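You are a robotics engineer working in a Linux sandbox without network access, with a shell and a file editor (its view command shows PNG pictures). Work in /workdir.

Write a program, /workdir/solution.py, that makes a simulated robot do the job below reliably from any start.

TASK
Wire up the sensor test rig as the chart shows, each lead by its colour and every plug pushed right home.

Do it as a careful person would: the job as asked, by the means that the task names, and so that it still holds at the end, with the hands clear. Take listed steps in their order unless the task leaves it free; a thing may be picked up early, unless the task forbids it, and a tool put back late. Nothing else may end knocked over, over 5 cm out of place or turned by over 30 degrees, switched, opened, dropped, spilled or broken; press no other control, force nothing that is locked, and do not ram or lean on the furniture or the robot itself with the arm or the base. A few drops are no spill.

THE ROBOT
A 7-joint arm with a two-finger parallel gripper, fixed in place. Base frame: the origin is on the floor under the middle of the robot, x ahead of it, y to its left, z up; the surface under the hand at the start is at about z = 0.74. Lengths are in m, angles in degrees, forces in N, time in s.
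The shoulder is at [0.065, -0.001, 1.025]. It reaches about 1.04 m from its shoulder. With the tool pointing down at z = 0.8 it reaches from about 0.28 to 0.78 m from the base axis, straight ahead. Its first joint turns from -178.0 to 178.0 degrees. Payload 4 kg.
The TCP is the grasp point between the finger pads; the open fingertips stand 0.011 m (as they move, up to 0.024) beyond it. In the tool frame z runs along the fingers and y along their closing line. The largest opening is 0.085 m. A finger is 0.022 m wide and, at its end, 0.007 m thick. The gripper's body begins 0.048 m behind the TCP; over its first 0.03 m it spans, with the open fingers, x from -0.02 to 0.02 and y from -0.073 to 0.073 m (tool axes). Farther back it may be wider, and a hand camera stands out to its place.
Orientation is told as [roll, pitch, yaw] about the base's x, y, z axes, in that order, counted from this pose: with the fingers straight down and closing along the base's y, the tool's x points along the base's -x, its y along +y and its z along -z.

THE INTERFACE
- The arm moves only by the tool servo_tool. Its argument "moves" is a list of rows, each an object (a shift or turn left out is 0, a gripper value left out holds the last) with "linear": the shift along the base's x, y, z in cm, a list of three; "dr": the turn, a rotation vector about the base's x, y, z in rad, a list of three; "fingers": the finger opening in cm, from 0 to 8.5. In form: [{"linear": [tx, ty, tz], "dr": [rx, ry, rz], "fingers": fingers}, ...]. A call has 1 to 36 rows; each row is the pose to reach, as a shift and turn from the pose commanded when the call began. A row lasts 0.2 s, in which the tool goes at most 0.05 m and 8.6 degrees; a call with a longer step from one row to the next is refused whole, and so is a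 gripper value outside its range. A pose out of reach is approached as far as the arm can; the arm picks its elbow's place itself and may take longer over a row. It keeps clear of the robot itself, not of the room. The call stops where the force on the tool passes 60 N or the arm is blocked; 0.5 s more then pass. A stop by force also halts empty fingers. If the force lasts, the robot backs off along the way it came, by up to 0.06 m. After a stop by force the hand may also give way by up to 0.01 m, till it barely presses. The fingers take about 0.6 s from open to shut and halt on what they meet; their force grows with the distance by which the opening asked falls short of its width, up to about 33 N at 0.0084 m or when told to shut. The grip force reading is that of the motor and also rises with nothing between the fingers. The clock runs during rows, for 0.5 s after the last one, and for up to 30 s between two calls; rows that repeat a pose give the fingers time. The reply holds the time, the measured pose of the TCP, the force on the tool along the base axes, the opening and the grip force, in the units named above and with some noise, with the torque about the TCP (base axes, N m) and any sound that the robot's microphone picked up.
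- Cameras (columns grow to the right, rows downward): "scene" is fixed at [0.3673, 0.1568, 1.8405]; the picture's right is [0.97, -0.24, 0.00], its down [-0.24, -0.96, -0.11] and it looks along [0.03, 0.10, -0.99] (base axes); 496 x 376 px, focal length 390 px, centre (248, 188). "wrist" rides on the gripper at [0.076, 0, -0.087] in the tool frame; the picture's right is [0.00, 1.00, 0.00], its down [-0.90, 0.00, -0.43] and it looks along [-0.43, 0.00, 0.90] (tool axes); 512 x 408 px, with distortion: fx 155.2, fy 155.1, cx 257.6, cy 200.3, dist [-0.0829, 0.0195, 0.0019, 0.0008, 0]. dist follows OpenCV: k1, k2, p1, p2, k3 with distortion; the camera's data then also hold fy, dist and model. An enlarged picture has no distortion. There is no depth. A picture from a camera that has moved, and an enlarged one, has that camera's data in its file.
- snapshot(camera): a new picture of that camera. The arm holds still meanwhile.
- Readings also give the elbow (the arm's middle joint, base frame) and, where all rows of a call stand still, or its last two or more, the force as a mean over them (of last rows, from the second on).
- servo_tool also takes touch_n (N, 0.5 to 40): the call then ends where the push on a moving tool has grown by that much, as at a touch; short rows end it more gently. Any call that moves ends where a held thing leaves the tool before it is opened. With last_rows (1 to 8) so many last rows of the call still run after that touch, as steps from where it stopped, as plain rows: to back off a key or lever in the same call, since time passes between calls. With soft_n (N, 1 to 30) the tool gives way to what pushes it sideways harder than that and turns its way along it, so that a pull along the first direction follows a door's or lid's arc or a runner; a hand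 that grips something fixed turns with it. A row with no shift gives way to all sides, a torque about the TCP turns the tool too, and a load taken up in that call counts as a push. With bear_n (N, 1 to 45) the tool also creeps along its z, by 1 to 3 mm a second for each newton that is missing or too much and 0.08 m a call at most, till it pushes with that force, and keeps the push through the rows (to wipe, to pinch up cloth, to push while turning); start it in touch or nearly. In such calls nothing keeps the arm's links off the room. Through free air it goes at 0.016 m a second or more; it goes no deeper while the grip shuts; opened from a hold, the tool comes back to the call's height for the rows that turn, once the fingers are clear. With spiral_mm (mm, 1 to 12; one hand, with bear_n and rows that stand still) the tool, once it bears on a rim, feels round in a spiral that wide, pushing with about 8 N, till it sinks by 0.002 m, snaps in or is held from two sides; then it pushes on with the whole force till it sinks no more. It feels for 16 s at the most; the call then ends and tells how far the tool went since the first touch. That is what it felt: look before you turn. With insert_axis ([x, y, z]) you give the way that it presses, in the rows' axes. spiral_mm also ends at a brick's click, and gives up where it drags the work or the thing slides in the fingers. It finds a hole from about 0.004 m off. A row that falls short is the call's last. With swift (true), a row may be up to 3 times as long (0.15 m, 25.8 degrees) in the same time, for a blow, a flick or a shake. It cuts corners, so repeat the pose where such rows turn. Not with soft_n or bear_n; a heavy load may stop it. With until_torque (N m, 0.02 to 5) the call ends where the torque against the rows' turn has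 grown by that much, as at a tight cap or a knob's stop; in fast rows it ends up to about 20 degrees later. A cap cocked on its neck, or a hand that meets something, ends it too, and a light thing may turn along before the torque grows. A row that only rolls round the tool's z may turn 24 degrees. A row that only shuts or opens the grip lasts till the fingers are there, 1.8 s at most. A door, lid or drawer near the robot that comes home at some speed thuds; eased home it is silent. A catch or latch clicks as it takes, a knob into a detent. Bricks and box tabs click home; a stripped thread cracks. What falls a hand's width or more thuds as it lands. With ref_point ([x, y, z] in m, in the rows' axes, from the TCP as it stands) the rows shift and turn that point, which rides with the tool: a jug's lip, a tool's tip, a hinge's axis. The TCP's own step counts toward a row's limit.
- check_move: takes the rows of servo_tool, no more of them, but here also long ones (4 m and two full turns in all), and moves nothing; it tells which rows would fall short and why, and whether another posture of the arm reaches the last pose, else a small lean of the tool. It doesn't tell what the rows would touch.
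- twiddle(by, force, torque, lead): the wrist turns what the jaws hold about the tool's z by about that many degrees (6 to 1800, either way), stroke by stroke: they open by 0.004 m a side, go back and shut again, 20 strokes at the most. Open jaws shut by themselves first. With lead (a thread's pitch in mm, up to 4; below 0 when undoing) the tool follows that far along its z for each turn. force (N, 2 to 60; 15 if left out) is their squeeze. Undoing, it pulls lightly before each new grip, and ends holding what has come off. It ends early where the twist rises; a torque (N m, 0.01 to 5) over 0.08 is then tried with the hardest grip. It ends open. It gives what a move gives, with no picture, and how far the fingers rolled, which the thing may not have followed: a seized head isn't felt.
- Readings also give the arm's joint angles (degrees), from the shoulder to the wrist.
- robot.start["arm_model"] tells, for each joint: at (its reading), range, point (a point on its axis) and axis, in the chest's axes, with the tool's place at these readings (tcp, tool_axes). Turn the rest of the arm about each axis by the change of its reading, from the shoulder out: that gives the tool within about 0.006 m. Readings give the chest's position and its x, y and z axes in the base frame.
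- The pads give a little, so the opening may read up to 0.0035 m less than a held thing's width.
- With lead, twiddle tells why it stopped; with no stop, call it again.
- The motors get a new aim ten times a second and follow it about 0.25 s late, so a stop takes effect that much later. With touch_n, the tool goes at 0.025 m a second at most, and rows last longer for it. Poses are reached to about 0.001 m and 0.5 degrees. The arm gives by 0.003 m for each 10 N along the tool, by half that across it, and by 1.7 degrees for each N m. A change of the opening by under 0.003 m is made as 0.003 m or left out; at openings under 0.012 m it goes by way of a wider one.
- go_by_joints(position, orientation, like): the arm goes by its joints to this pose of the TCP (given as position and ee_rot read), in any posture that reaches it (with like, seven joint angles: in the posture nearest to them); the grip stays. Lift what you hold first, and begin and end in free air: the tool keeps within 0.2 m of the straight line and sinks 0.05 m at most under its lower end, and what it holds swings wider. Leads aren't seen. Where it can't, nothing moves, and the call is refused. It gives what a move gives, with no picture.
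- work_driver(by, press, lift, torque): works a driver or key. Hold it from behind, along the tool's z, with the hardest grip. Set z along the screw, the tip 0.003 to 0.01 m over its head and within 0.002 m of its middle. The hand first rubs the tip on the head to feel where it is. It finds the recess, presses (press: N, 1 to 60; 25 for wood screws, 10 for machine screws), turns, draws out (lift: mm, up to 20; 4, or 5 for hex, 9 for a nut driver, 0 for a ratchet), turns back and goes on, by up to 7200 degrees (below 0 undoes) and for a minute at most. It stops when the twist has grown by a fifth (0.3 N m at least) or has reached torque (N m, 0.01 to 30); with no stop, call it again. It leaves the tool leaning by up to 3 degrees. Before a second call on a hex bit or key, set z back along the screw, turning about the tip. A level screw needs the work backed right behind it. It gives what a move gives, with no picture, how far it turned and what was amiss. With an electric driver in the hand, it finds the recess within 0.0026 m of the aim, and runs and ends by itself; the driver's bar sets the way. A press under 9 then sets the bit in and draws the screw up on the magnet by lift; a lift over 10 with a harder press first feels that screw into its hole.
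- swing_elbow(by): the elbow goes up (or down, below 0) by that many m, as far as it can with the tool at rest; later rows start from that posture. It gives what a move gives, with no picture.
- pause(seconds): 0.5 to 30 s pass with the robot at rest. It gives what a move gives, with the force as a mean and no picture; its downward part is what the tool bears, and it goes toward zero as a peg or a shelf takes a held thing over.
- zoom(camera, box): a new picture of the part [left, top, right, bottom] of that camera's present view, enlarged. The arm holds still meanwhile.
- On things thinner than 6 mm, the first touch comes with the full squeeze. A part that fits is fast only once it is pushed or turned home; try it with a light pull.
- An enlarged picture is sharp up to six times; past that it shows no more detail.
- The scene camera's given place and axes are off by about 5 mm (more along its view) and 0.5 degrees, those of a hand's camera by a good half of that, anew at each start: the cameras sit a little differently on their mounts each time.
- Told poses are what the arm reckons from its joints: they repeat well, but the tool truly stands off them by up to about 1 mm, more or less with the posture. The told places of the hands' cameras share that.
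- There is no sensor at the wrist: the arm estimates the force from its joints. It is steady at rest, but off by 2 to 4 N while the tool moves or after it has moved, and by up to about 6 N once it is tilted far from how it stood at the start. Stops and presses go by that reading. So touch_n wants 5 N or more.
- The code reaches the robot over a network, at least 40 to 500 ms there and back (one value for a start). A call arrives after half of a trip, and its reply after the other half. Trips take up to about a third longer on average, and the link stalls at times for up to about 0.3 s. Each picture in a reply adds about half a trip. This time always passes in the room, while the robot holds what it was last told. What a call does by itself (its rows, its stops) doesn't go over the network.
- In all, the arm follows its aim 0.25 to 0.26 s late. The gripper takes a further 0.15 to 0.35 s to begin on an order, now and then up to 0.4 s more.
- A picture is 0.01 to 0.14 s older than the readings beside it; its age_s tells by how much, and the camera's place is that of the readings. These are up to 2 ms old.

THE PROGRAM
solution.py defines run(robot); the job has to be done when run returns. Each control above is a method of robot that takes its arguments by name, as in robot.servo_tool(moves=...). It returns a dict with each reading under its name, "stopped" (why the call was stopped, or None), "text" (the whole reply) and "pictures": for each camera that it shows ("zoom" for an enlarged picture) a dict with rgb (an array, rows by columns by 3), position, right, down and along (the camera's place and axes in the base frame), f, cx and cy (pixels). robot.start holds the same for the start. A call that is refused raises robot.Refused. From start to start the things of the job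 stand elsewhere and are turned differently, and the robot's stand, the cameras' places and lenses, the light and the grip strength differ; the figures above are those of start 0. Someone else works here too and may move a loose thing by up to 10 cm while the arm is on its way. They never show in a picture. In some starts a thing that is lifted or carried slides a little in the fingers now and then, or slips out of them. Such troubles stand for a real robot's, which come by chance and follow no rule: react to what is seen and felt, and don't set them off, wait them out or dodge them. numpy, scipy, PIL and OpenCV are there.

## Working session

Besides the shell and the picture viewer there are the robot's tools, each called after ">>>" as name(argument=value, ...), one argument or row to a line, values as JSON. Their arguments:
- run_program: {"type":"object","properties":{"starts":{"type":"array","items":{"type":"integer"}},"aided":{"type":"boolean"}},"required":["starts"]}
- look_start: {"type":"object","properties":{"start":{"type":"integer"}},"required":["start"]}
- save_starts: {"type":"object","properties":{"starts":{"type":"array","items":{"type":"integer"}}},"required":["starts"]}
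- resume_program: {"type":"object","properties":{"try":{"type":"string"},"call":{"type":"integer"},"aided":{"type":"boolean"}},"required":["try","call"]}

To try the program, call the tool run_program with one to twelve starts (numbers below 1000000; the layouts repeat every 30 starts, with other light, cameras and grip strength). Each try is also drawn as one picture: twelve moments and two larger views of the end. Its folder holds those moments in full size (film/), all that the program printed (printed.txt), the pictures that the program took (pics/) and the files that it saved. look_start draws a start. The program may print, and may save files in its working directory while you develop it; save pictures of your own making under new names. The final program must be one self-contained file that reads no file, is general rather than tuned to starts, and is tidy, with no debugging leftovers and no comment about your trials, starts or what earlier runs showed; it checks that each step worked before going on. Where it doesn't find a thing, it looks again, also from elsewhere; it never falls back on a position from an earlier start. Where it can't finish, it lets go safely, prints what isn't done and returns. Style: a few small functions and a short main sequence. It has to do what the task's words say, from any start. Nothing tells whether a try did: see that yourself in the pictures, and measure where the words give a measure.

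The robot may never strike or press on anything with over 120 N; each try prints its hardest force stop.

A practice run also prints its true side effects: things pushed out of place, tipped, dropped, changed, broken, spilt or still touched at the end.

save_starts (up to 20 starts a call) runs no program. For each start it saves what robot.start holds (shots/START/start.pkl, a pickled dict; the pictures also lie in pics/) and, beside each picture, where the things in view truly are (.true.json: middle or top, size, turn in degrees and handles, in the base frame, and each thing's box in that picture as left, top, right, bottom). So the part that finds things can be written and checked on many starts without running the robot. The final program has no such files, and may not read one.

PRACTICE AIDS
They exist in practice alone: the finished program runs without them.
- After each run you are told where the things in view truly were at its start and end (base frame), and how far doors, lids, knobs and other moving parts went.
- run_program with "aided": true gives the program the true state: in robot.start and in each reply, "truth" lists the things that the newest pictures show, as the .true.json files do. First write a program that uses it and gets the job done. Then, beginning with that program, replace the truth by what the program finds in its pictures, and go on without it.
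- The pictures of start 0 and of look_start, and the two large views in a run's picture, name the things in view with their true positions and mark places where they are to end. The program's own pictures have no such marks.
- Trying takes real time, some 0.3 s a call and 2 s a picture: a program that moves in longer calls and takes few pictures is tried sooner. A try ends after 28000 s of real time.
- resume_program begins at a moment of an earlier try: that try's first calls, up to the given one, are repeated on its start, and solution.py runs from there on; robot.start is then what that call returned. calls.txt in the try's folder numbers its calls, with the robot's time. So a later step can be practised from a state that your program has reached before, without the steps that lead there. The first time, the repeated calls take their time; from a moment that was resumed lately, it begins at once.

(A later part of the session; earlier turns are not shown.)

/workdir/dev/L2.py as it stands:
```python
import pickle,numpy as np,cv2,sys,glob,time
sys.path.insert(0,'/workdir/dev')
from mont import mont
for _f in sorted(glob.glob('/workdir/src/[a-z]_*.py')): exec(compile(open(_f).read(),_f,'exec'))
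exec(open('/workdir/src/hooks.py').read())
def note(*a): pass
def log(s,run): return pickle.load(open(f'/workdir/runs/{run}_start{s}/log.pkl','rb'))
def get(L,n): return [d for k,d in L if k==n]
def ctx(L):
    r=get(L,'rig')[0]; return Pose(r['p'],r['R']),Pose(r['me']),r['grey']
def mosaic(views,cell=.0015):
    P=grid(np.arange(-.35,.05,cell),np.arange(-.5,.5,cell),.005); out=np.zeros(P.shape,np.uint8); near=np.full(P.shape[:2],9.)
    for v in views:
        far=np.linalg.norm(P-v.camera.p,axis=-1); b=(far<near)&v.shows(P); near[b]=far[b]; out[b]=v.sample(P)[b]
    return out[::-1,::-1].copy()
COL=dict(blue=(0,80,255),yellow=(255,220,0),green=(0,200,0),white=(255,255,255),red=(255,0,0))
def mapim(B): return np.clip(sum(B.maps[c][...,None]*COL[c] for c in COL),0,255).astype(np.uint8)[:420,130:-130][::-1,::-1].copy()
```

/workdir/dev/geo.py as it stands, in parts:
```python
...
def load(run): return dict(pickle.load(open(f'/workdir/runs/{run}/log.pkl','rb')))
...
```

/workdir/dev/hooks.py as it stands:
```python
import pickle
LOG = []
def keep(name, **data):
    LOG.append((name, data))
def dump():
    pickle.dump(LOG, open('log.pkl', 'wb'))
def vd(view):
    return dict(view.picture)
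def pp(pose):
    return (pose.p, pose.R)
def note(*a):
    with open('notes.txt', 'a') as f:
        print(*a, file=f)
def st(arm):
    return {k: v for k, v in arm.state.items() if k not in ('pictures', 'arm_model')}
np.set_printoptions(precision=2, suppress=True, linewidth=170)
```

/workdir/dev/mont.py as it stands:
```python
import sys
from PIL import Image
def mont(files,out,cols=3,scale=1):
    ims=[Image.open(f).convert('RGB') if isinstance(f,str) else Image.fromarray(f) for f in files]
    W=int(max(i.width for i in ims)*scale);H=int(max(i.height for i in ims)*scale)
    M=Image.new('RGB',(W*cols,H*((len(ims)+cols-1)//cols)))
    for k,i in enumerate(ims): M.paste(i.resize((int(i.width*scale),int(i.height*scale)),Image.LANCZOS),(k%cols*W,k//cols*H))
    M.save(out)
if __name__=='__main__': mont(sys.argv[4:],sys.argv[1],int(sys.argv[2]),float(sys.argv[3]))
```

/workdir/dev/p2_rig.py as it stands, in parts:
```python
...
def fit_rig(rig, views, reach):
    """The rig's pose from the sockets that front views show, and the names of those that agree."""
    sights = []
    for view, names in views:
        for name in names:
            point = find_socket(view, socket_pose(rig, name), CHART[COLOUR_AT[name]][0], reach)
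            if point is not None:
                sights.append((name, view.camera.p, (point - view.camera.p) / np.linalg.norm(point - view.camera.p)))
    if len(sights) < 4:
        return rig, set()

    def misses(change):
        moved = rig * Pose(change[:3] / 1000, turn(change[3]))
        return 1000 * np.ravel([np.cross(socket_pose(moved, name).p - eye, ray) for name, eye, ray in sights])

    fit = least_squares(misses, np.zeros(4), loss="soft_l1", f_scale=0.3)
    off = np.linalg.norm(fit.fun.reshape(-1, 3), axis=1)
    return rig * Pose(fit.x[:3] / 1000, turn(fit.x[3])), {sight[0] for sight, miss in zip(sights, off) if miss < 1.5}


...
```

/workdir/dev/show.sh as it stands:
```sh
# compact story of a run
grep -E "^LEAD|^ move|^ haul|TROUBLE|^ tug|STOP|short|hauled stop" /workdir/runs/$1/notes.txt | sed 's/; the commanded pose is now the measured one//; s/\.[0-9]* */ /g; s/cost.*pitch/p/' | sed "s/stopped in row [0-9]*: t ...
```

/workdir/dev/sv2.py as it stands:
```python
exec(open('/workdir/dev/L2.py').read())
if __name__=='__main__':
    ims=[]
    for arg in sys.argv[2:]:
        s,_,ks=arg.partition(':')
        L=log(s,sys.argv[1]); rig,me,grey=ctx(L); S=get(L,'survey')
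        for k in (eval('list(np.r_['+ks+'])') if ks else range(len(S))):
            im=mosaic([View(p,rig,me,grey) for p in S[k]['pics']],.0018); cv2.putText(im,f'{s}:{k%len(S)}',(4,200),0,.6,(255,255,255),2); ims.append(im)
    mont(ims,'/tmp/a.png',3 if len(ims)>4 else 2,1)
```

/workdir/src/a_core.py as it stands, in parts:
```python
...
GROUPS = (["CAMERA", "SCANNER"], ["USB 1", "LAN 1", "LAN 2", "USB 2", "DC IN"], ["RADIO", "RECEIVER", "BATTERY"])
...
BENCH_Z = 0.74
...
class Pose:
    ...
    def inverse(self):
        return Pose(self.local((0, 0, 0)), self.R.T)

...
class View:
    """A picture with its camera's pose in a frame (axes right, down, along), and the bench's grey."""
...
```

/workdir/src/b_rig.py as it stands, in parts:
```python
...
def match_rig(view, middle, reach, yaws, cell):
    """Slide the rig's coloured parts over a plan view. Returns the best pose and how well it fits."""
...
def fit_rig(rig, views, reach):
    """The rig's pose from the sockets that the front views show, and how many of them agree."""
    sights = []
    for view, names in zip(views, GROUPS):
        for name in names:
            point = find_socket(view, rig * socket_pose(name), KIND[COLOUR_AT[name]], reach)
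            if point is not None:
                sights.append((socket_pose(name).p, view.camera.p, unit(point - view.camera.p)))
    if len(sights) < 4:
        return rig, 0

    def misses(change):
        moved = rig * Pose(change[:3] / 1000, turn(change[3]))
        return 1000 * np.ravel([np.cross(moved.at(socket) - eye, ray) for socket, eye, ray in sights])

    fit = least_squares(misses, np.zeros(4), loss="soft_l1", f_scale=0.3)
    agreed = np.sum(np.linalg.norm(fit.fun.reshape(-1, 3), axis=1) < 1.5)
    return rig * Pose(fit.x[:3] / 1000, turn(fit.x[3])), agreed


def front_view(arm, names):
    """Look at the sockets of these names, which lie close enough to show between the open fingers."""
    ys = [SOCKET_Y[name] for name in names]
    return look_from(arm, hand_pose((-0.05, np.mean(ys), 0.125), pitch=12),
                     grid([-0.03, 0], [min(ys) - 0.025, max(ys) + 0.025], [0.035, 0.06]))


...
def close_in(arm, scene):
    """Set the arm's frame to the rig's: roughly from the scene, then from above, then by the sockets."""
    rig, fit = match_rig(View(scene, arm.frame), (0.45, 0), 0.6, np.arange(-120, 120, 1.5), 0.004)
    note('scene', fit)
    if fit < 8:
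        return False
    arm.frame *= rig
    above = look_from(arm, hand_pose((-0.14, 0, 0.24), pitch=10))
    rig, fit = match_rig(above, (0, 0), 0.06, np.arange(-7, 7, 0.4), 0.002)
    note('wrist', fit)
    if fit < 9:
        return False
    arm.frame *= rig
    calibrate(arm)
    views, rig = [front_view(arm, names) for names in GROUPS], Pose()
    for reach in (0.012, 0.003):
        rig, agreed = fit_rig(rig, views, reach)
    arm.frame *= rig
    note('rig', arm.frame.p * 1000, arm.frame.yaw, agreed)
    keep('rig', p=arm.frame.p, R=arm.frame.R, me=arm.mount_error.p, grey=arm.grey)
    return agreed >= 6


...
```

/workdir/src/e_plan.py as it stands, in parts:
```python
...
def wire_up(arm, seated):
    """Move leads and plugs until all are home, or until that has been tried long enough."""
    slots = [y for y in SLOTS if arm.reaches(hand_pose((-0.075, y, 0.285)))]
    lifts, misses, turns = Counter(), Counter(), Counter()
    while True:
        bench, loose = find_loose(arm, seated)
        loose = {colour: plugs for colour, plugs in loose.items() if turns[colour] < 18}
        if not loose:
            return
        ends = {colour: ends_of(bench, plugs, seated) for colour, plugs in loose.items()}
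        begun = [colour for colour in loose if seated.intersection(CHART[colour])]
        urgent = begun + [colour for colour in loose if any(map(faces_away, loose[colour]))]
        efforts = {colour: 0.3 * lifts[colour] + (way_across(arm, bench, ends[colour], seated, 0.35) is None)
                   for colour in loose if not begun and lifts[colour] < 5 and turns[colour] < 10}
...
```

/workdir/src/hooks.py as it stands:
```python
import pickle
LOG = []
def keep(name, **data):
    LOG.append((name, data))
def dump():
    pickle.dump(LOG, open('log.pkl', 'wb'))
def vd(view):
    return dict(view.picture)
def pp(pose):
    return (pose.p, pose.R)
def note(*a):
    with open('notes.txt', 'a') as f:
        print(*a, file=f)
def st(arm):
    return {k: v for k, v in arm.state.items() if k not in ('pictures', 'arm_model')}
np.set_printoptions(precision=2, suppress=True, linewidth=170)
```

View /tmp/a.png

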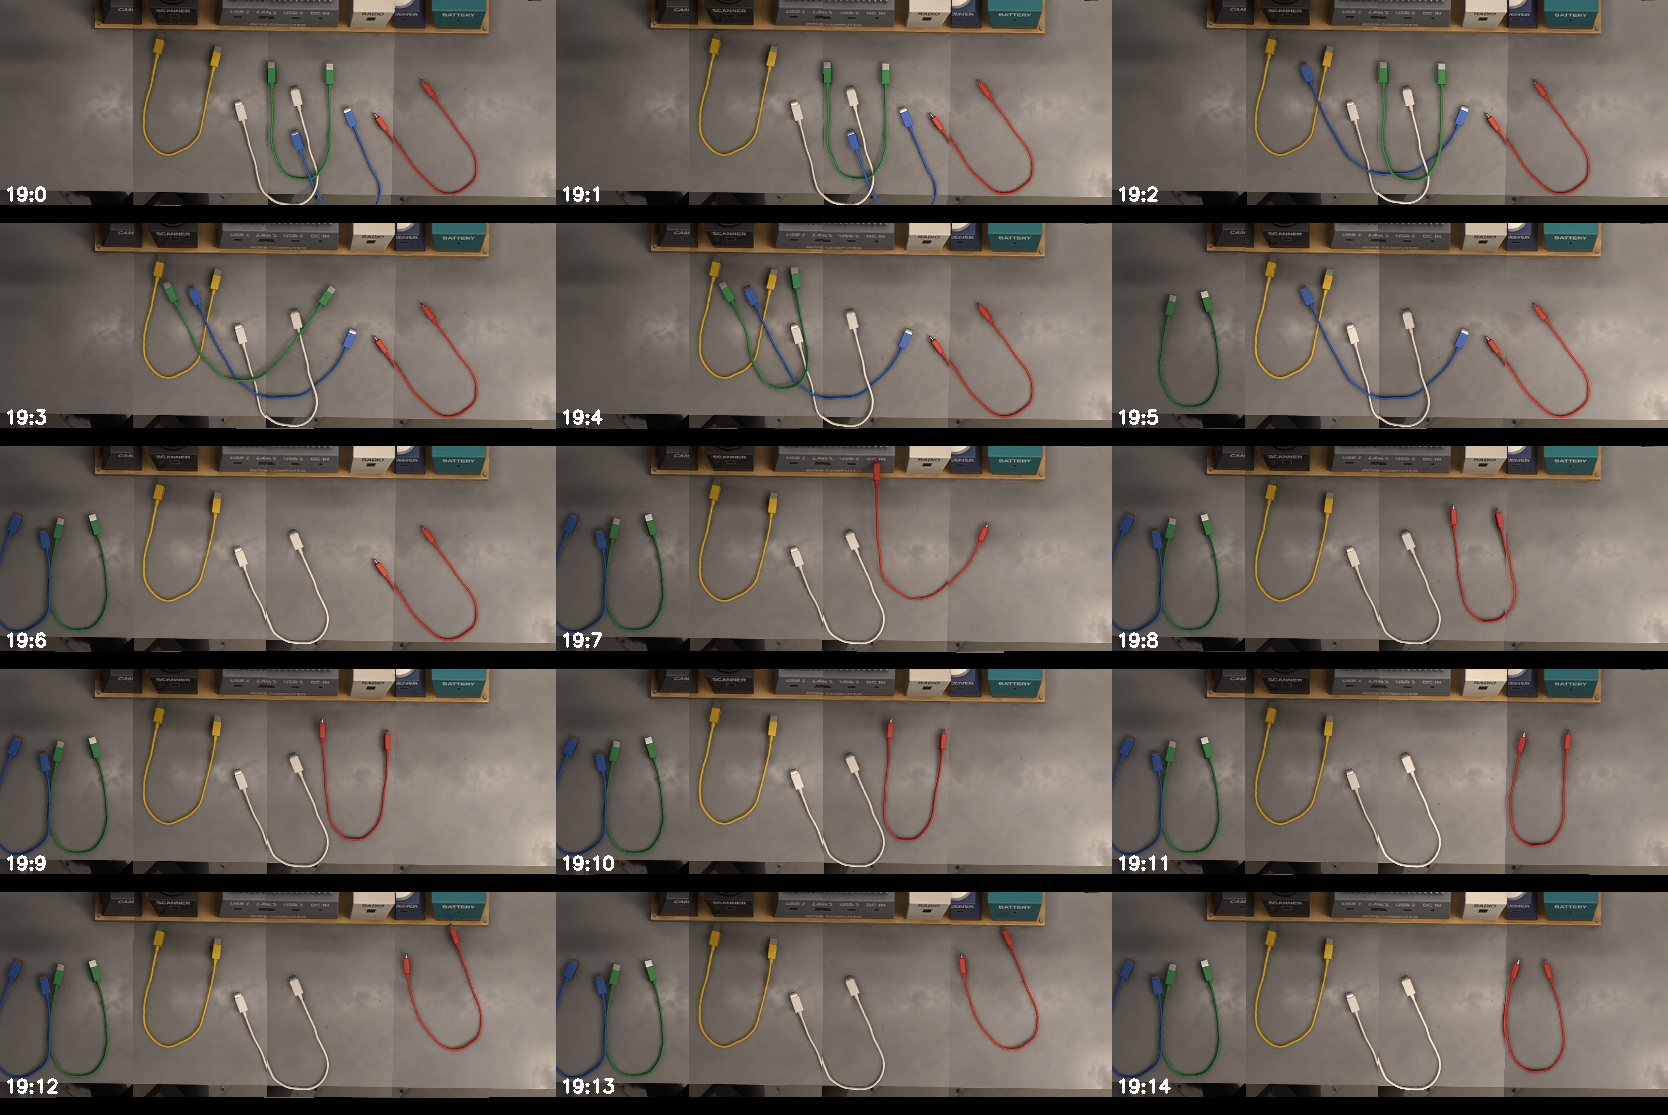

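```bash
cd /workdir; head -5 runs/025_start19/notes.txt | cut -c1-200; grep -E "inhand|seat|push" runs/025_start19/notes.txt | sed 's/stopped in row [0-9]*: the force on the tool changed.*got/TOUCH/' | head -30 | cut -c1-150; ls runs/025_start19/pics | head -30; grep -h "^rig" runs/02[345]*/notes.txt; grep -h "^calib" runs/02[345]*/notes.txt
```

```text
scene 16.935598
wrist 16.120916
calib [ 0.45 -3.09  2.02] 1.9926677
rig [536.34 289.5  742.47] 45.830141495905345 7
loose [] b0.99(-193,-31,20) b0.89(-151,-127,20) y0.94(-22,210,-15) y0.92(-44,112,-10) g0.98(-74,10,-0) g0.94(-76,-93,-0) w0.98(-112,-30,15) w0.89(-136,70,15) r0.95(-100,-263,35) r0.95(-161,-179,35)
  inhand 0.72 [ 0.29  0.   -0.03] 1.8 hole [ 0.   -0.36 -3.  ]
  push TOUCH None -7.1 [-1.98  0.03  2.1 ]
  push stopped in row 3: it sank and bears again, or is held from two sides; the commanded pose is now the measured one snap -2.2 [-3.09  1.32  1.5 ]
  seat DC IN 0.82 [-3.51 -0.16  0.  ]
  push TOUCH None -2.9 [-2.11  0.88  2.5 ]
  push TOUCH None -2.1 [-2.11  0.45  2.6 ]
  push None None -1.9 [-33.05   3.31  12.8 ]
  seat DC IN 0.81 [-3.3  -0.28  0.  ]
  push TOUCH None -3.1 [-1.14 -0.55 -0.3 ]
  push TOUCH None -2.7 [-2.8   1.74  0.1 ]
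  push None None -1.8 [-34.45   4.32  11.6 ]
  seat DC IN 0.81 [-3.06 -0.31  0.  ]
  inhand 0.73 [-2.41  0.    3.83] 9.8 hole [ 0.   -0.12 -3.  ]
  inhand 0.72 [-2.74 -0.    3.49] 9.7 hole [ 0.   -0.24 -3.  ]
  inhand 0.74 [ 0.82  0.   -0.89] 0.2 hole [0.   0.24 2.28]
  push TOUCH snap -6.2 [-1.56 -0.4  -2.6 ]
  seat BATTERY 0.82 [-6.45 -0.22  0.  ]
  push TOUCH None -6.5 [-2.08  2.58  1.3 ]
  push None None -6.7 [-4.9  -1.56  0.  ]
  push TOUCH None -6.7 [-3.58  1.68  2.1 ]
  push stopped in row 3: it sank and bears again, or is held from two sides; the commanded pose is now the measured one None -6.7 [-3.58  1.96  0.2 ]
  push None None -6.6 [-34.19   7.36   9.4 ]
  push None None -6.9 [-8.65 -1.85  0.3 ]
  inhand 0.73 [-1.68  0.    3.42] 7.9 hole None
  push TOUCH None -12.1 [-1.18  1.22  0.4 ]
  push stopped in row 3: it sank and bears again, or is held from two sides; the commanded pose is now the measured one snap -3.3 [-2.96  0.61  0.2 ]
  seat BATTERY 0.82 [-6.25 -0.28  0.  ]
  push TOUCH None -6.3 [-2.03  1.23  2.5 ]
  push None None -6.7 [-4.9  -1.56 -1.2 ]
  push TOUCH None -6.4 [-4.41  2.82  2.1 ]
000_scene.json
000_scene.png
000_wrist.json
000_wrist.png
001_scene.json
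001_scene.png
006_wrist.json
006_wrist.png
008_zoom.json
008_zoom.png
012_zoom.json
012_zoom.png
019_zoom.json
019_zoom.png
023_zoom.json
023_zoom.png
029_zoom.json
029_zoom.png
033_zoom.json
033_zoom.png
036_zoom.json
036_zoom.png
039_zoom.json
039_zoom.png
041_zoom.json
041_zoom.png
046_zoom.json
046_zoom.png
060_zoom.json
060_zoom.png
rig [ 534.56 -124.85  739.86] -1.0185197428663585e-05 10
rig [537.5  360.54 740.63] 45.018189032414334 10
rig [536.87 359.49 738.33] 44.9833571626938 10
rig [534.24 -75.   740.02] 0.10917875933822441 10
rig [573.41 254.26 740.13] 45.0390764868719 10
rig [536.24 289.17 739.33] 45.024378643336746 10
rig [502.32 395.59 740.69] 44.914417837014916 10
rig [501.67 324.49 739.89] 45.033901857290054 10
rig [573.31 254.55 740.17] 45.039458289608646 10
rig [537.54 289.9  740.21] 44.95666195417355 10
rig [502.06 395.91 739.83] 45.00821261165897 10
rig [537.17 360.92 740.  ] 44.9737678093254 10
rig [572.64 253.31 739.3 ] 45.01609327182455 10
rig [ 534.04 -124.69  739.83] -0.04963371241667166 10
rig [607.62 289.99 740.11] 44.97583153428119 10
rig [536.34 289.5  742.47] 45.830141495905345 7
rig [572.64 325.89 739.74] 44.98231540386446 10
rig [ 534.84 -174.78  740.03] -0.00973574233175638 10
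rig [608.07 360.76 739.38] 45.02071517450615 10
rig [ 534.43 -174.96  740.18] 0.008496171203104768 10
rig [501.06 395.85 740.1 ] 45.11336825154732 10
rig [572.13 254.89 739.41] 44.96450298631673 10
calib [-0.64  2.34 -1.76] 1.9632187
calib [ 0.82 -1.77  2.47] 2.2098932
calib [-2.32  0.31 -5.14] 1.9439092
calib [-3.26  1.78 -2.66] 2.1571188
calib [-3.84 -0.08 -2.42] 1.9750946
calib [ 1.75 -0.54 -3.68] 1.9256376
calib [0.98 2.65 2.63] 2.0949354
calib [3.63 0.02 0.44] 1.787558
calib [-3.84 -0.06 -2.47] 1.9668863
calib [-2.65 -1.92  5.31] 2.0246122
calib [1.24 2.3  2.59] 2.0781317
calib [0.41 0.46 3.75] 2.2352703
calib [-1.03  2.67  4.8 ] 2.0965612
calib [ 3.97  0.98 -2.87] 2.2914693
calib [-2.84  2.66 -1.27] 1.9389564
calib [ 0.45 -3.09  2.02] 1.9926677
calib [ 0.95 -1.38  3.39] 2.158329
calib [-2.01  2.78 -1.46] 1.8904339
calib [-1.06  2.72  0.76] 2.2848914
calib [ 1.55 -2.63 -0.63] 2.0489774
calib [ 0.38 -1.8  -2.46] 2.148121
calib [ 0.75 -0.77 -0.98] 2.1975
```

```bash
cd /workdir; cat runs/025_start19/pics/029_zoom.json | head -c 600; echo; head -45 runs/025_start19/calls.txt | cut -c1-60 | grep -nE "zoom|snap"; cat > dev/rf.py <<'E'
exec(open('/workdir/dev/L2.py').read())
import json,os
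from PIL import Image
def pic(f):
    d=json.load(open(f[:-4]+'.json')); d['rgb']=np.array(Image.open(f).convert('RGB')); return d
def setup(run):
    fs=sorted(glob.glob(f'/workdir/runs/{run}/pics/*.png'),key=lambda f:int(os.path.basename(f).split('_')[0]))[2:10]
    L=pickle.load(open(f'/workdir/runs/{run}/log.pkl','rb')); _,me,grey=ctx(L)
    P=[pic(f) for f in fs]; frame=Pose((0,0,BENCH_Z))
    rig,_=match_rig(View(P[0],frame),(0.45,0),0.6,np.arange(-120,120,1.5),0.004); frame*=rig
    rig,_=match_rig(View(P[1],frame),(0,0),0.06,np.arange(-7,7,0.4),0.002); frame*=rig
    return dict(frame=(frame.p,frame.R),me=me.p,grey=grey,pics=P[5:8],final=(ctx(L)[0].p,ctx(L)[0].R))
if __name__=='__main__':
    out={}
    for d in sorted(glob.glob('/workdir/runs/02[345]_*')):
        r=os.path.basename(d); out[r]=setup(r); f=Pose(*out[r]['frame']); e=Pose(*out[r]['final']).inverse()*f
        print(r,1000*e.p,round(e.yaw,2))
    pickle.dump(out,open('/workdir/dev/fronts.pkl','wb'))
E
python dev/rf.py
```

```text
{"position": [0.4266, 0.2, 0.9335], "right": [-0.7059, 0.7083, -0.0011], "down": [0.5635, 0.5627, 0.6048], "along": [0.4289, 0.4263, -0.7964], "f": 411.9, "cx": 257.4, "cy": 169.6, "age_s": 0.042}
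1:1 0.1 s snapshot
5:5 19.9 s snapshot
7:7 22.4 s zoom
10:10 26.2 s zoom
15:15 48.1 s zoom
18:18 51.3 s zoom
23:23 73.5 s zoom
26:26 77.1 s zoom
29:29 80.7 s zoom
31:31 83.3 s zoom
33:33 85.6 s zoom
37:37 106.9 s zoom
023_start10 [-2.56 -3.15  0.14] -0.2
023_start11 [-0.85  8.3  -0.63] 0.18
023_start12 [-3.18  6.39  1.67] -0.18
023_start14 [-2.24  3.01 -0.02] 0.49
023_start15 [ 0.81 -6.51 -0.13] 0.16
023_start7 [-1.92 -4.56  0.67] 0.18
023_start8 [-2.13 -2.46 -0.69] -0.51
023_start9 [ 1.19 -8.1   0.11] -0.23
024_start15 [ 0.68 -6.78 -0.17] 0.16
024_start16 [  2.65 -10.49  -0.21] -0.16
025_start0 [-4.67 -2.38  0.17] -0.21
025_start1 [ -3.72 -12.07   0.  ] 0.23
025_start13 [-4.31 -0.03  0.7 ] -0.22
025_start17 [-4.03 -7.31  0.17] -0.15
025_start18 [-7.39  2.08 -0.11] -0.18
025_start19 [ 1.69 14.29 -2.47] -0.63
025_start32 [  2.46 -12.98   0.26] -0.18
025_start33 [-4.84 -1.22 -0.03] -0.19
025_start34 [-2.35 -4.59  0.62] -0.22
025_start35 [ 1.57 -9.04 -0.18] -0.21
025_start36 [-0.41 -6.22 -0.1 ] 0.09
025_start45 [-1.91 -6.1   0.59] -0.46
```

```bash
cd /workdir; cat > dev/rf2.py <<'E'
exec(open('/workdir/dev/L2.py').read())
D=pickle.load(open('/workdir/dev/fronts.pkl','rb'))
def truth(f):
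    yaw=45*round(f.yaw/45); return yaw
for r,d in D.items():
    frame=Pose(*d['frame']); views=[View(p,frame,Pose(d['me']),d['grey']) for p in d['pics']]
    o=[]
    for seq in ((0.012,0.003),(0.019,0.008,0.003)):
        rig=Pose(); a=[]
        for reach in seq: rig,ag=fit_rig(rig,views,reach); a.append(int(ag))
        f=frame*rig; o.append(f"{a} {np.round(1000*f.p,1)} {f.yaw-truth(f):.2f}")
    print(r,' | '.join(o))
E
time python dev/rf2.py
```

```text
023_start10 [10, 10] [ 534.6 -124.9  739.9] -0.00 | [10, 10, 10] [ 534.5 -124.9  739.9] 0.01
023_start11 [10, 10] [537.5 360.5 740.6] 0.02 | [10, 10, 10] [537.5 360.5 740.6] 0.02
023_start12 [10, 10] [536.9 359.5 738.3] -0.02 | [9, 10, 10] [536.8 359.4 738.4] -0.00
023_start14 [10, 10] [534.2 -75.  740. ] 0.11 | [10, 10, 10] [534.2 -75.  740. ] 0.11
023_start15 [10, 10] [573.4 254.3 740.1] 0.04 | [10, 10, 10] [573.5 254.3 740. ] 0.03
023_start7 [10, 10] [536.2 289.2 739.3] 0.02 | [10, 10, 10] [536.2 289.2 739.4] 0.03
023_start8 [10, 10] [502.3 395.6 740.7] -0.09 | [10, 10, 10] [502.3 395.6 740.7] -0.08
023_start9 [10, 10] [501.7 324.5 739.9] 0.03 | [10, 10, 10] [501.7 324.5 740. ] 0.04
024_start15 [10, 10] [573.3 254.6 740.2] 0.04 | [10, 10, 10] [573.3 254.6 740.2] 0.06
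024_start16 [10, 10] [537.5 289.9 740.2] -0.04 | [10, 10, 10] [537.5 289.9 740.2] -0.03
025_start0 [10, 10] [502.1 395.9 739.8] 0.01 | [10, 10, 10] [502.1 395.9 739.8] -0.01
025_start1 [8, 10] [537.2 360.9 740. ] -0.03 | [10, 10, 10] [537.1 360.9 740. ] -0.03
025_start13 [10, 10] [572.6 253.3 739.3] 0.02 | [9, 10, 10] [572.6 253.3 739.3] 0.01
025_start17 [10, 10] [ 534.  -124.7  739.8] -0.05 | [10, 10, 10] [ 534.  -124.7  739.9] -0.05
025_start18 [10, 10] [607.6 290.  740.1] -0.02 | [9, 10, 10] [607.6 290.  740.1] -0.01
025_start19 [1, 7] [536.3 289.5 742.5] 0.83 | [10, 10, 10] [536.7 289.5 740.1] 0.03
025_start32 [6, 10] [572.6 325.9 739.7] -0.02 | [10, 10, 10] [572.2 325.6 740.3] -0.01
025_start33 [10, 10] [ 534.8 -174.8  740. ] -0.01 | [10, 10, 10] [ 534.9 -174.8  740. ] -0.01
025_start34 [10, 10] [608.1 360.8 739.4] 0.02 | [10, 10, 10] [608.1 360.8 739.4] 0.02
025_start35 [10, 10] [ 534.4 -175.   740.2] 0.01 | [10, 10, 10] [ 534.4 -175.   740.2] 0.00
025_start36 [10, 10] [501.1 395.9 740.1] 0.11 | [10, 10, 10] [501.1 395.9 740. ] 0.11
025_start45 [10, 10] [572.1 254.9 739.4] -0.04 | [10, 10, 10] [572.1 254.9 739.4] -0.02
real	0m22.140s
user	0m20.236s
sys	0m2.306s
```

```bash
cd /workdir; python - <<'E'
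p='src/b_rig.py'; s=open(p).read()
s=s.replace('''    views, rig = [front_view(arm, names) for names in GROUPS], Pose()
    for reach in (0.012, 0.003):
        rig, agreed = fit_rig(rig, views, reach)
    arm.frame *= rig
    note('rig', arm.frame.p * 1000, arm.frame.yaw, agreed)
''','''    for groups in (GROUPS, GROUPS[::-1]):
        views, rig = [(front_view(arm, names), names) for names in groups], Pose()
        for reach in (0.019, 0.008, 0.003):
            rig, agreed = fit_rig(rig, views, reach)
        arm.frame *= rig
        note('first' if groups is GROUPS else 'rig', arm.frame.p * 1000, arm.frame.yaw, agreed)
''')
s=s.replace('return agreed >= 6','return agreed >= 8')
s=s.replace('for view, names in zip(views, GROUPS):','for view, names in views:')
open(p,'w').write(s)
p='src/e_plan.py'; s=open(p).read()
s=s.replace('''    while True:
        bench, loose = find_loose''','''    while arm.state["time_s"] < PATIENCE:
        bench, loose = find_loose''')
open(p,'w').write(s)
p='src/a_core.py'; s=open(p).read()
s=s.replace('''HOVER = ''','''PATIENCE = 4200  # seconds after which no new move is begun
HOVER = ''')
open(p,'w').write(s)
E
sh dev/show.sh 025_start32 | cut -c1-230; grep -B4 "TROUBLE" runs/025_start32/notes.txt runs/025_start17/notes.txt runs/025_start34/notes.txt -h | sed 's/stopped in row [0-9]*: the force on the tool changed.*got/TOUCH/' | cut -c1-150;  python dev/sv2.py 025 32:0:9
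```

```text
      1 
      1 LEAD red False None | move red [ -35 -319 ] -20 -> [ -45 -140 ] p 15 t 112  |
      1 LEAD red False None | move red [ -67 -419 ] -35 -> BATTERY p 15 t 194  |
      1 LEAD red False None | move red [ -42 -134 ] 25 -> DC IN p 15 t 280  |
      1 LEAD green True 0  | haul [-263 -28 ] 97 -> [-265 460 ] 90 t 366  |
      1 LEAD blue True 0  | move blue [-127 -24 ] -35 -> [-45 130 ] p 15 t 462  |
      1 LEAD white False None | move white [-41 -8 ] -10 -> [ -45 -190 ] p 15 t 541  |
      1 LEAD green False -0  | haul [-276 456 ] 90 -> [-265 -20 ] 90 t 602  |
      1 LEAD green False None | move green [-99 -5 ] -25 -> LAN 2 p 15 t 682  |
      1 LEAD green False None | move green [-93 -57 ] 20 -> RADIO p 15 t 765  |
      1 LEAD white False -0  | move white [-24 97 ] 30 -> USB 2 p 15 t 850  |
      1 LEAD white False None | tug white [ -37 -193 ] 0 0 | haul [-199 -65 ] -89 -> [-269 -26 ] -89 t 939  |  hauled TOUCH 0 [ 0 -0 0 ] [-229 -46 50 ] | TROUBLE the lead could not be taken all the way |
      1 LEAD white False None | tug white [ -42 -197 ] 0 0 | haul [-202 -50 ] -124 -> [-272 -10 ] -124 t 1008  |  hauled TOUCH 0 [ 2 -0 -0 ] [-217 -39 51 ] | TROUBLE the lead could not be taken all the way |
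      1 LEAD white False None | move white [ -68 -182 ] -10 -> [ -45 -240 ] p 0 t 1076  |
      1 LEAD white False None | move white [ -42 -242 ] -25 -> RECEIVER p 15 t 1151  |
      1 LEAD blue False None | move blue [-202 -121 ] -65 -> USB 1 p 15 t 1234  |
      1 LEAD blue False None | move blue [-46 128 ] -10 -> CAMERA p 15 t 1307  |
      1 LEAD yellow False None | move yellow [-188 218 ] -25 -> [-70 40 ] p 15 t 1394  |
      1 LEAD yellow False None | move yellow [-143 318 ] 45 -> SCANNER p 15 t 1481  |
      1 LEAD yellow False None | move yellow [-69 38 ] -15 -> LAN 1 p 15 t 1570  |
 haul [-199.59  -65.01] -89 -> [-269.59  -26.25] -89 t 939.2
  down None [1.03 0.07 0.96] [-1.06  0.21  2.2 ]
  cord 0.0032
  hauled TOUCH 0.0032 [ 0.42 -0.71  0.5 ] [-229.25  -46.99   50.36]
 TROUBLE the lead could not be taken all the way
--
 haul [-202.99  -50.02] -124 -> [-272.99  -10.44] -124 t 1008.2
  down None [ 0.04 -0.77  0.96] [-2.19  0.35  3.3 ]
  cord 0.0032
  hauled TOUCH 0.0032 [ 2.47 -0.21 -0.4 ] [-217.73  -39.13   51.76]
 TROUBLE the lead could not be taken all the way
--
LEAD white False None
 move white [ -84.21 -138.57] 10 -> [-45. -40.] cost -0.3 pitch 0 t 1066.7
  hover 0.44 [ -33.4   37.5    3.3  102.2   -3.3   40.3 -131.9]
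  down TOUCH [ 0.69 -0.37  4.17] [-0.4 -0.3  1.3]
 TROUBLE something is in the way of the fingers at the white plug
--
LEAD white False None
 move white [-92.48 164.62] 15 -> [-45. -40.] cost -1.5 pitch 0 t 675.7
  hover 0.91 [  51.9   45.3    6.8   85.1   -6.2   50.1 -163. ]
  down None [-0.19 -0.2   3.82] [-1.84  0.    6.9 ]
 TROUBLE something is in the way of the fingers at the white plug
```

View /tmp/a.png

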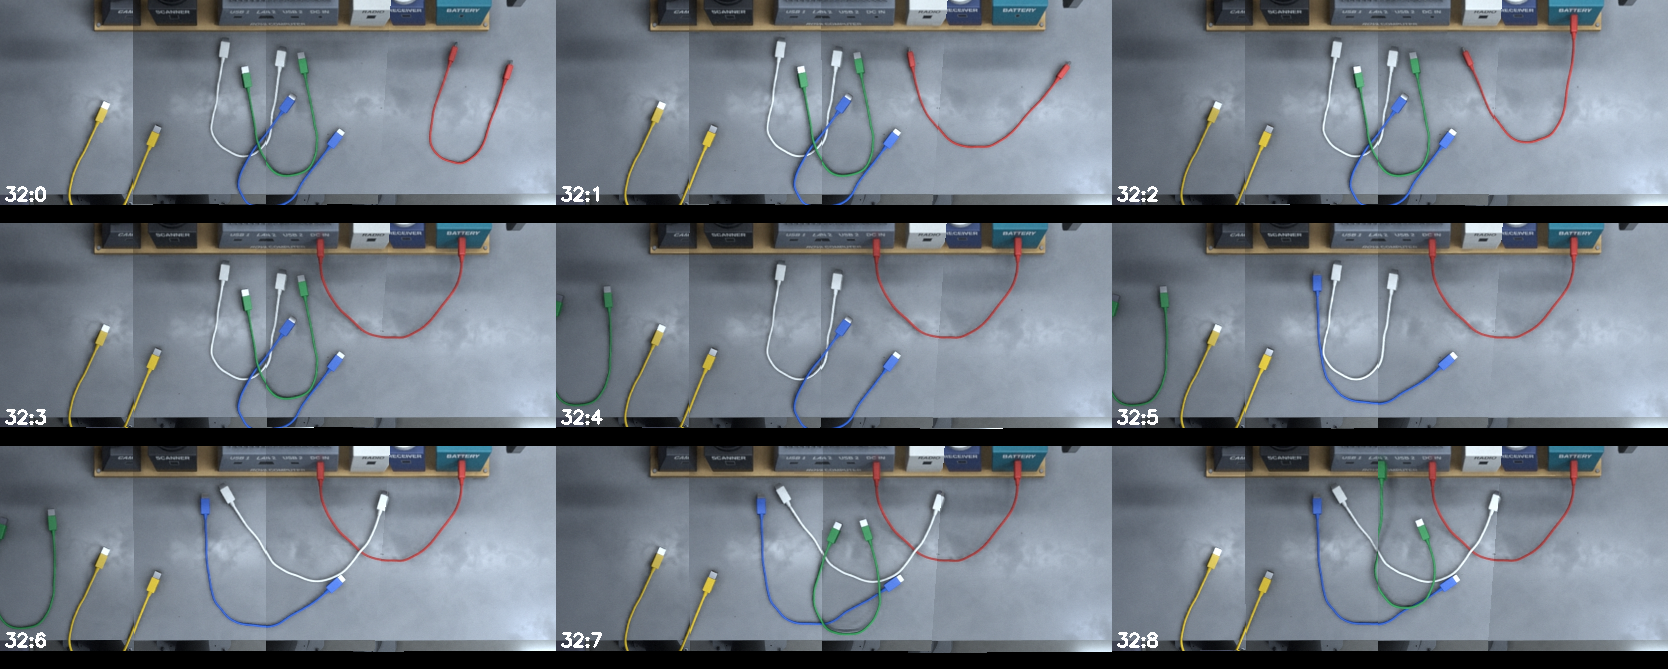

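```bash
cd /workdir; python - <<'E'
import glob,re,numpy as np
from collections import defaultdict
num=lambda s:[float(x) for x in re.findall(r'-?\d+\.?\d*(?:e-?\d+)?',s)]
S=defaultdict(list);H=[];I=[];HO=[];G=[];C=[];P=[];D=[]
for f in sorted(glob.glob('/workdir/runs/02[345]_*/notes.txt')):
    if 'start19' in f: continue
    gaps=[]
    for l in open(f):
        if l.startswith('  seat'):
            m=re.match(r'  seat (.*) (-?[\d.]+) \[(.*)\]',l); S[m[1]].append((float(m[2]),num(m[3])[0])); gaps.append(S[m[1]][-1])
        elif l.startswith('  hover'): H.append(num(l)[0])
        elif l.startswith('  inhand'):
            v=num(l); I.append(v[:5]); HO.append(v[6:8] if len(v)>6 else [np.nan]*2)
        elif l.startswith('  cord'): C.append(num(l)[0])
        elif l.startswith('  push'): P.append('snap' in l)
    g=np.array([x for a,x in gaps if a>0.58]); print(f.split('/')[3],'x %.1f..%.1f'%(g.min(),g.max()),end='; ')
print()
for k,v in S.items():
    a=np.array(v); b=a[a[:,0]>.58]; e=a[a[:,0]<=.58]; print(k,len(b),'fit %.2f..%.2f x %.1f..%.1f'%(b[:,0].min(),b[:,0].max(),b[:,1].min(),b[:,1].max()),'empty',e[:,0].max() if len(e) else None)
print('hover',np.percentile(H,[0,2,10,50]));I=np.array(I);HO=np.array(HO)
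print('slip',np.percentile(np.linalg.norm(I[:,1:4],axis=1),[50,90,98,100]),'pitch',np.percentile(abs(I[:,4]),[50,90,98,100]))
print('hole none',np.isnan(HO[:,0]).sum(),len(HO),np.nanpercentile(abs(HO),[50,90,98,100],axis=0).T)
print('cord',np.percentile(C,[0,10,50,100]),'push snap',np.mean(P),len(P))
E
```

```text
023_start10 x 0.1..0.9; 023_start11 x -6.7..0.9; 023_start12 x -0.4..1.8; 023_start14 x -0.4..1.4; 023_start15 x -0.8..1.7; 023_start7 x 0.2..1.2; 023_start8 x -0.3..1.1; 023_start9 x -0.5..1.8; 024_start15 x -0.9..1.4; 024_start16 x -0.1..1.3; 025_start0 x -0.3..1.3; 025_start1 x -1.3..0.9; 025_start13 x -4.5..1.5; 025_start17 x -0.4..1.1; 025_start18 x -1.0..0.9; 025_start32 x -4.2..0.8; 025_start33 x -0.2..0.8; 025_start34 x -5.8..0.8; 025_start35 x 0.1..1.3; 025_start36 x -0.4..1.3; 025_start45 x -0.2..1.0; 
DC IN 40 fit 0.81..0.84 x -0.2..0.9 empty 0.0
BATTERY 40 fit 0.85..0.87 x -0.5..0.9 empty 0.0
LAN 2 43 fit 0.74..0.82 x -0.4..1.3 empty None
RADIO 44 fit 0.72..0.82 x -4.2..1.2 empty None
USB 2 44 fit 0.75..0.90 x -4.2..1.3 empty None
RECEIVER 45 fit 0.77..0.90 x -5.8..1.1 empty 0.49
SCANNER 43 fit 0.70..0.79 x -0.3..1.2 empty None
LAN 1 44 fit 0.73..0.80 x -6.7..1.2 empty None
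CAMERA 43 fit 0.71..0.78 x -0.5..1.7 empty 0.0
USB 1 43 fit 0.73..0.80 x 0.3..1.8 empty 0.0
hover [0.44   0.6298 0.83   0.86  ]
slip [1.23       2.43331593 2.7448629  5.01748941] pitch [1.3   4.    5.176 6.3  ]
hole none 0 213 [[0.24 0.48 0.72 1.32]
 [0.24 0.48 0.72 0.84]]
cord [0.0023 0.0026 0.0032 0.0036] push snap 0.7832699619771863 263
```

```bash
cd /workdir; for r in 025_start13 025_start32 025_start34 023_start11 025_start1; do echo == $r; grep -E "inhand|seat|push" runs/$r/notes.txt | sed 's/stopped in row [0-9]*: the force on the tool changed.*got/TOUCH/; s/stopped in row.*measured one/SPIRAL/' | grep -B5 -A4 -E "seat.*\[ ?-(1\.[2-9]|[2-9])" | cut -c1-110; done; for r in runs/02[345]*; do echo -n "$(basename $r | cut -c1-3,10-):$(grep -c 'push.* None -' $r/notes.txt),$(grep -c 'STOP.*sank' $r/notes.txt) "; done
```

```text
== 025_start13
  seat RECEIVER 0.47 [0.33 0.37 0.  ]
  inhand 0.48 [-0. -0.  1.] -0.0 hole [0.   0.12 0.24]
  push TOUCH None -3.1 [-0.99  0.42 -0.9 ]
  push TOUCH None -2.2 [-4.45  1.2   1.9 ]
  push None None -2.2 [-31.89   7.86  10.8 ]
  seat RECEIVER 0.77 [-4.55  0.02  0.  ]
  push TOUCH None -4.3 [-2.69  0.43  0.6 ]
  push TOUCH snap 0.1 [-4.1   1.42  1.1 ]
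  seat RECEIVER 0.89 [ 0.33 -0.25  0.  ]
  inhand 0.81 [ 2.33 -0.   -0.8 ] 1.7 hole [0.   0.36 0.12]
== 025_start32
  seat CAMERA 0.75 [0.4  0.03 0.  ]
  seat SCANNER 0.75 [0.2  0.33 0.  ]
  seat USB 1 0.77 [0.62 0.25 0.  ]
  seat LAN 1 0.77 [0.27 0.   0.  ]
  seat LAN 2 0.8 [ 0.21 -0.2   0.  ]
  seat USB 2 0.79 [-4.18  0.03  0.  ]
  push TOUCH None 0.1 [-5.16 -1.77  2.  ]
  push TOUCH None 0.2 [-4.52 -2.41  2.6 ]
  seat USB 2 0.86 [-0.04  0.13  0.  ]
  seat DC IN 0.83 [0.12 0.04 0.  ]
== 025_start34
  seat USB 2 0.82 [-0.18 -0.45  0.  ]
  inhand 0.43 [-0.   -0.    0.67] -0.0 hole [ 0.    0.   -0.48]
  push TOUCH None -5.0 [-0.85  0.28  1.1 ]
  push TOUCH None -4.3 [-2.4   0.85  2.3 ]
  push None None -3.9 [-30.4    5.24  12.2 ]
  seat RECEIVER 0.8 [-5.81 -0.09  0.  ]
  push TOUCH None -4.8 [-2.33  0.07  1.  ]
  push TOUCH None -3.9 [-3.25  1.84  2.9 ]
  push None snap 1.3 [-28.63   8.    10.6 ]
  seat RECEIVER 0.83 [-0.79 -0.46  0.  ]
== 023_start11
  inhand 0.79 [ 2.18  0.   -1.56] -0.6 hole [ 0.    0.36 -0.24]
  push TOUCH None -5.1 [-3.18 -0.35  0.8 ]
  push SPIRAL None -4.6 [-2.4  -0.28  0.7 ]
  push TOUCH None -4.5 [-4.38  0.85 -1.1 ]
  push None None -4.1 [-30.69   0.15  10.4 ]
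  seat LAN 1 0.8 [-6.66  0.09  0.  ]
  push TOUCH snap -0.4 [-2.97  0.    0.5 ]
  seat LAN 1 0.77 [-0.1  -0.12  0.  ]
  inhand 0.8 [ 2.18  0.   -0.86] 1.7 hole [ 0.    0.36 -0.12]
  push TOUCH snap 0.3 [-4.74 -1.06  0.1 ]
--
  seat USB 1 0.77 [ 0.76 -0.17  0.  ]
  seat LAN 1 0.78 [-0.19  0.05  0.  ]
  seat LAN 2 0.8 [ 0.66 -0.11  0.  ]
  seat USB 2 0.84 [ 0.42 -0.26  0.  ]
  seat DC IN 0.84 [-0.17 -0.04  0.  ]
  seat RADIO 0.77 [-4.24 -0.19  0.  ]
  push TOUCH None -0.6 [-4.88  0.21  1.8 ]
  push TOUCH None -0.5 [-6.22  1.56  3.  ]
  seat RADIO 0.79 [ 0.15 -0.22  0.  ]
  seat RECEIVER 0.86 [-0.06  0.21  0.  ]
== 025_start1
  seat LAN 1 0.8 [0.15 0.31 0.  ]
  seat LAN 2 0.8 [-0.43  0.15  0.  ]
  seat USB 2 0.9 [-0.21  0.3   0.  ]
  seat DC IN 0.83 [-0.04 -0.3   0.  ]
  seat RADIO 0.78 [0.31 1.46 0.  ]
  seat RECEIVER 0.87 [-1.34  0.43  0.  ]
  seat BATTERY 0.86 [ 0.64 -0.27  0.  ]
02310:1,1 02311:13,2 02312:0,0 02314:1,0 02315:0,0 0237:0,0 0238:3,1 0239:2,1 02415:3,1 02416:3,1 0250:0,0 0251:1,0 02513:8,1 02517:2,1 02518:2,0 02519:258,24 02532:0,0 02533:1,0 02534:5,0 02535:4,1 02536:1,0 02545:2,0 
```

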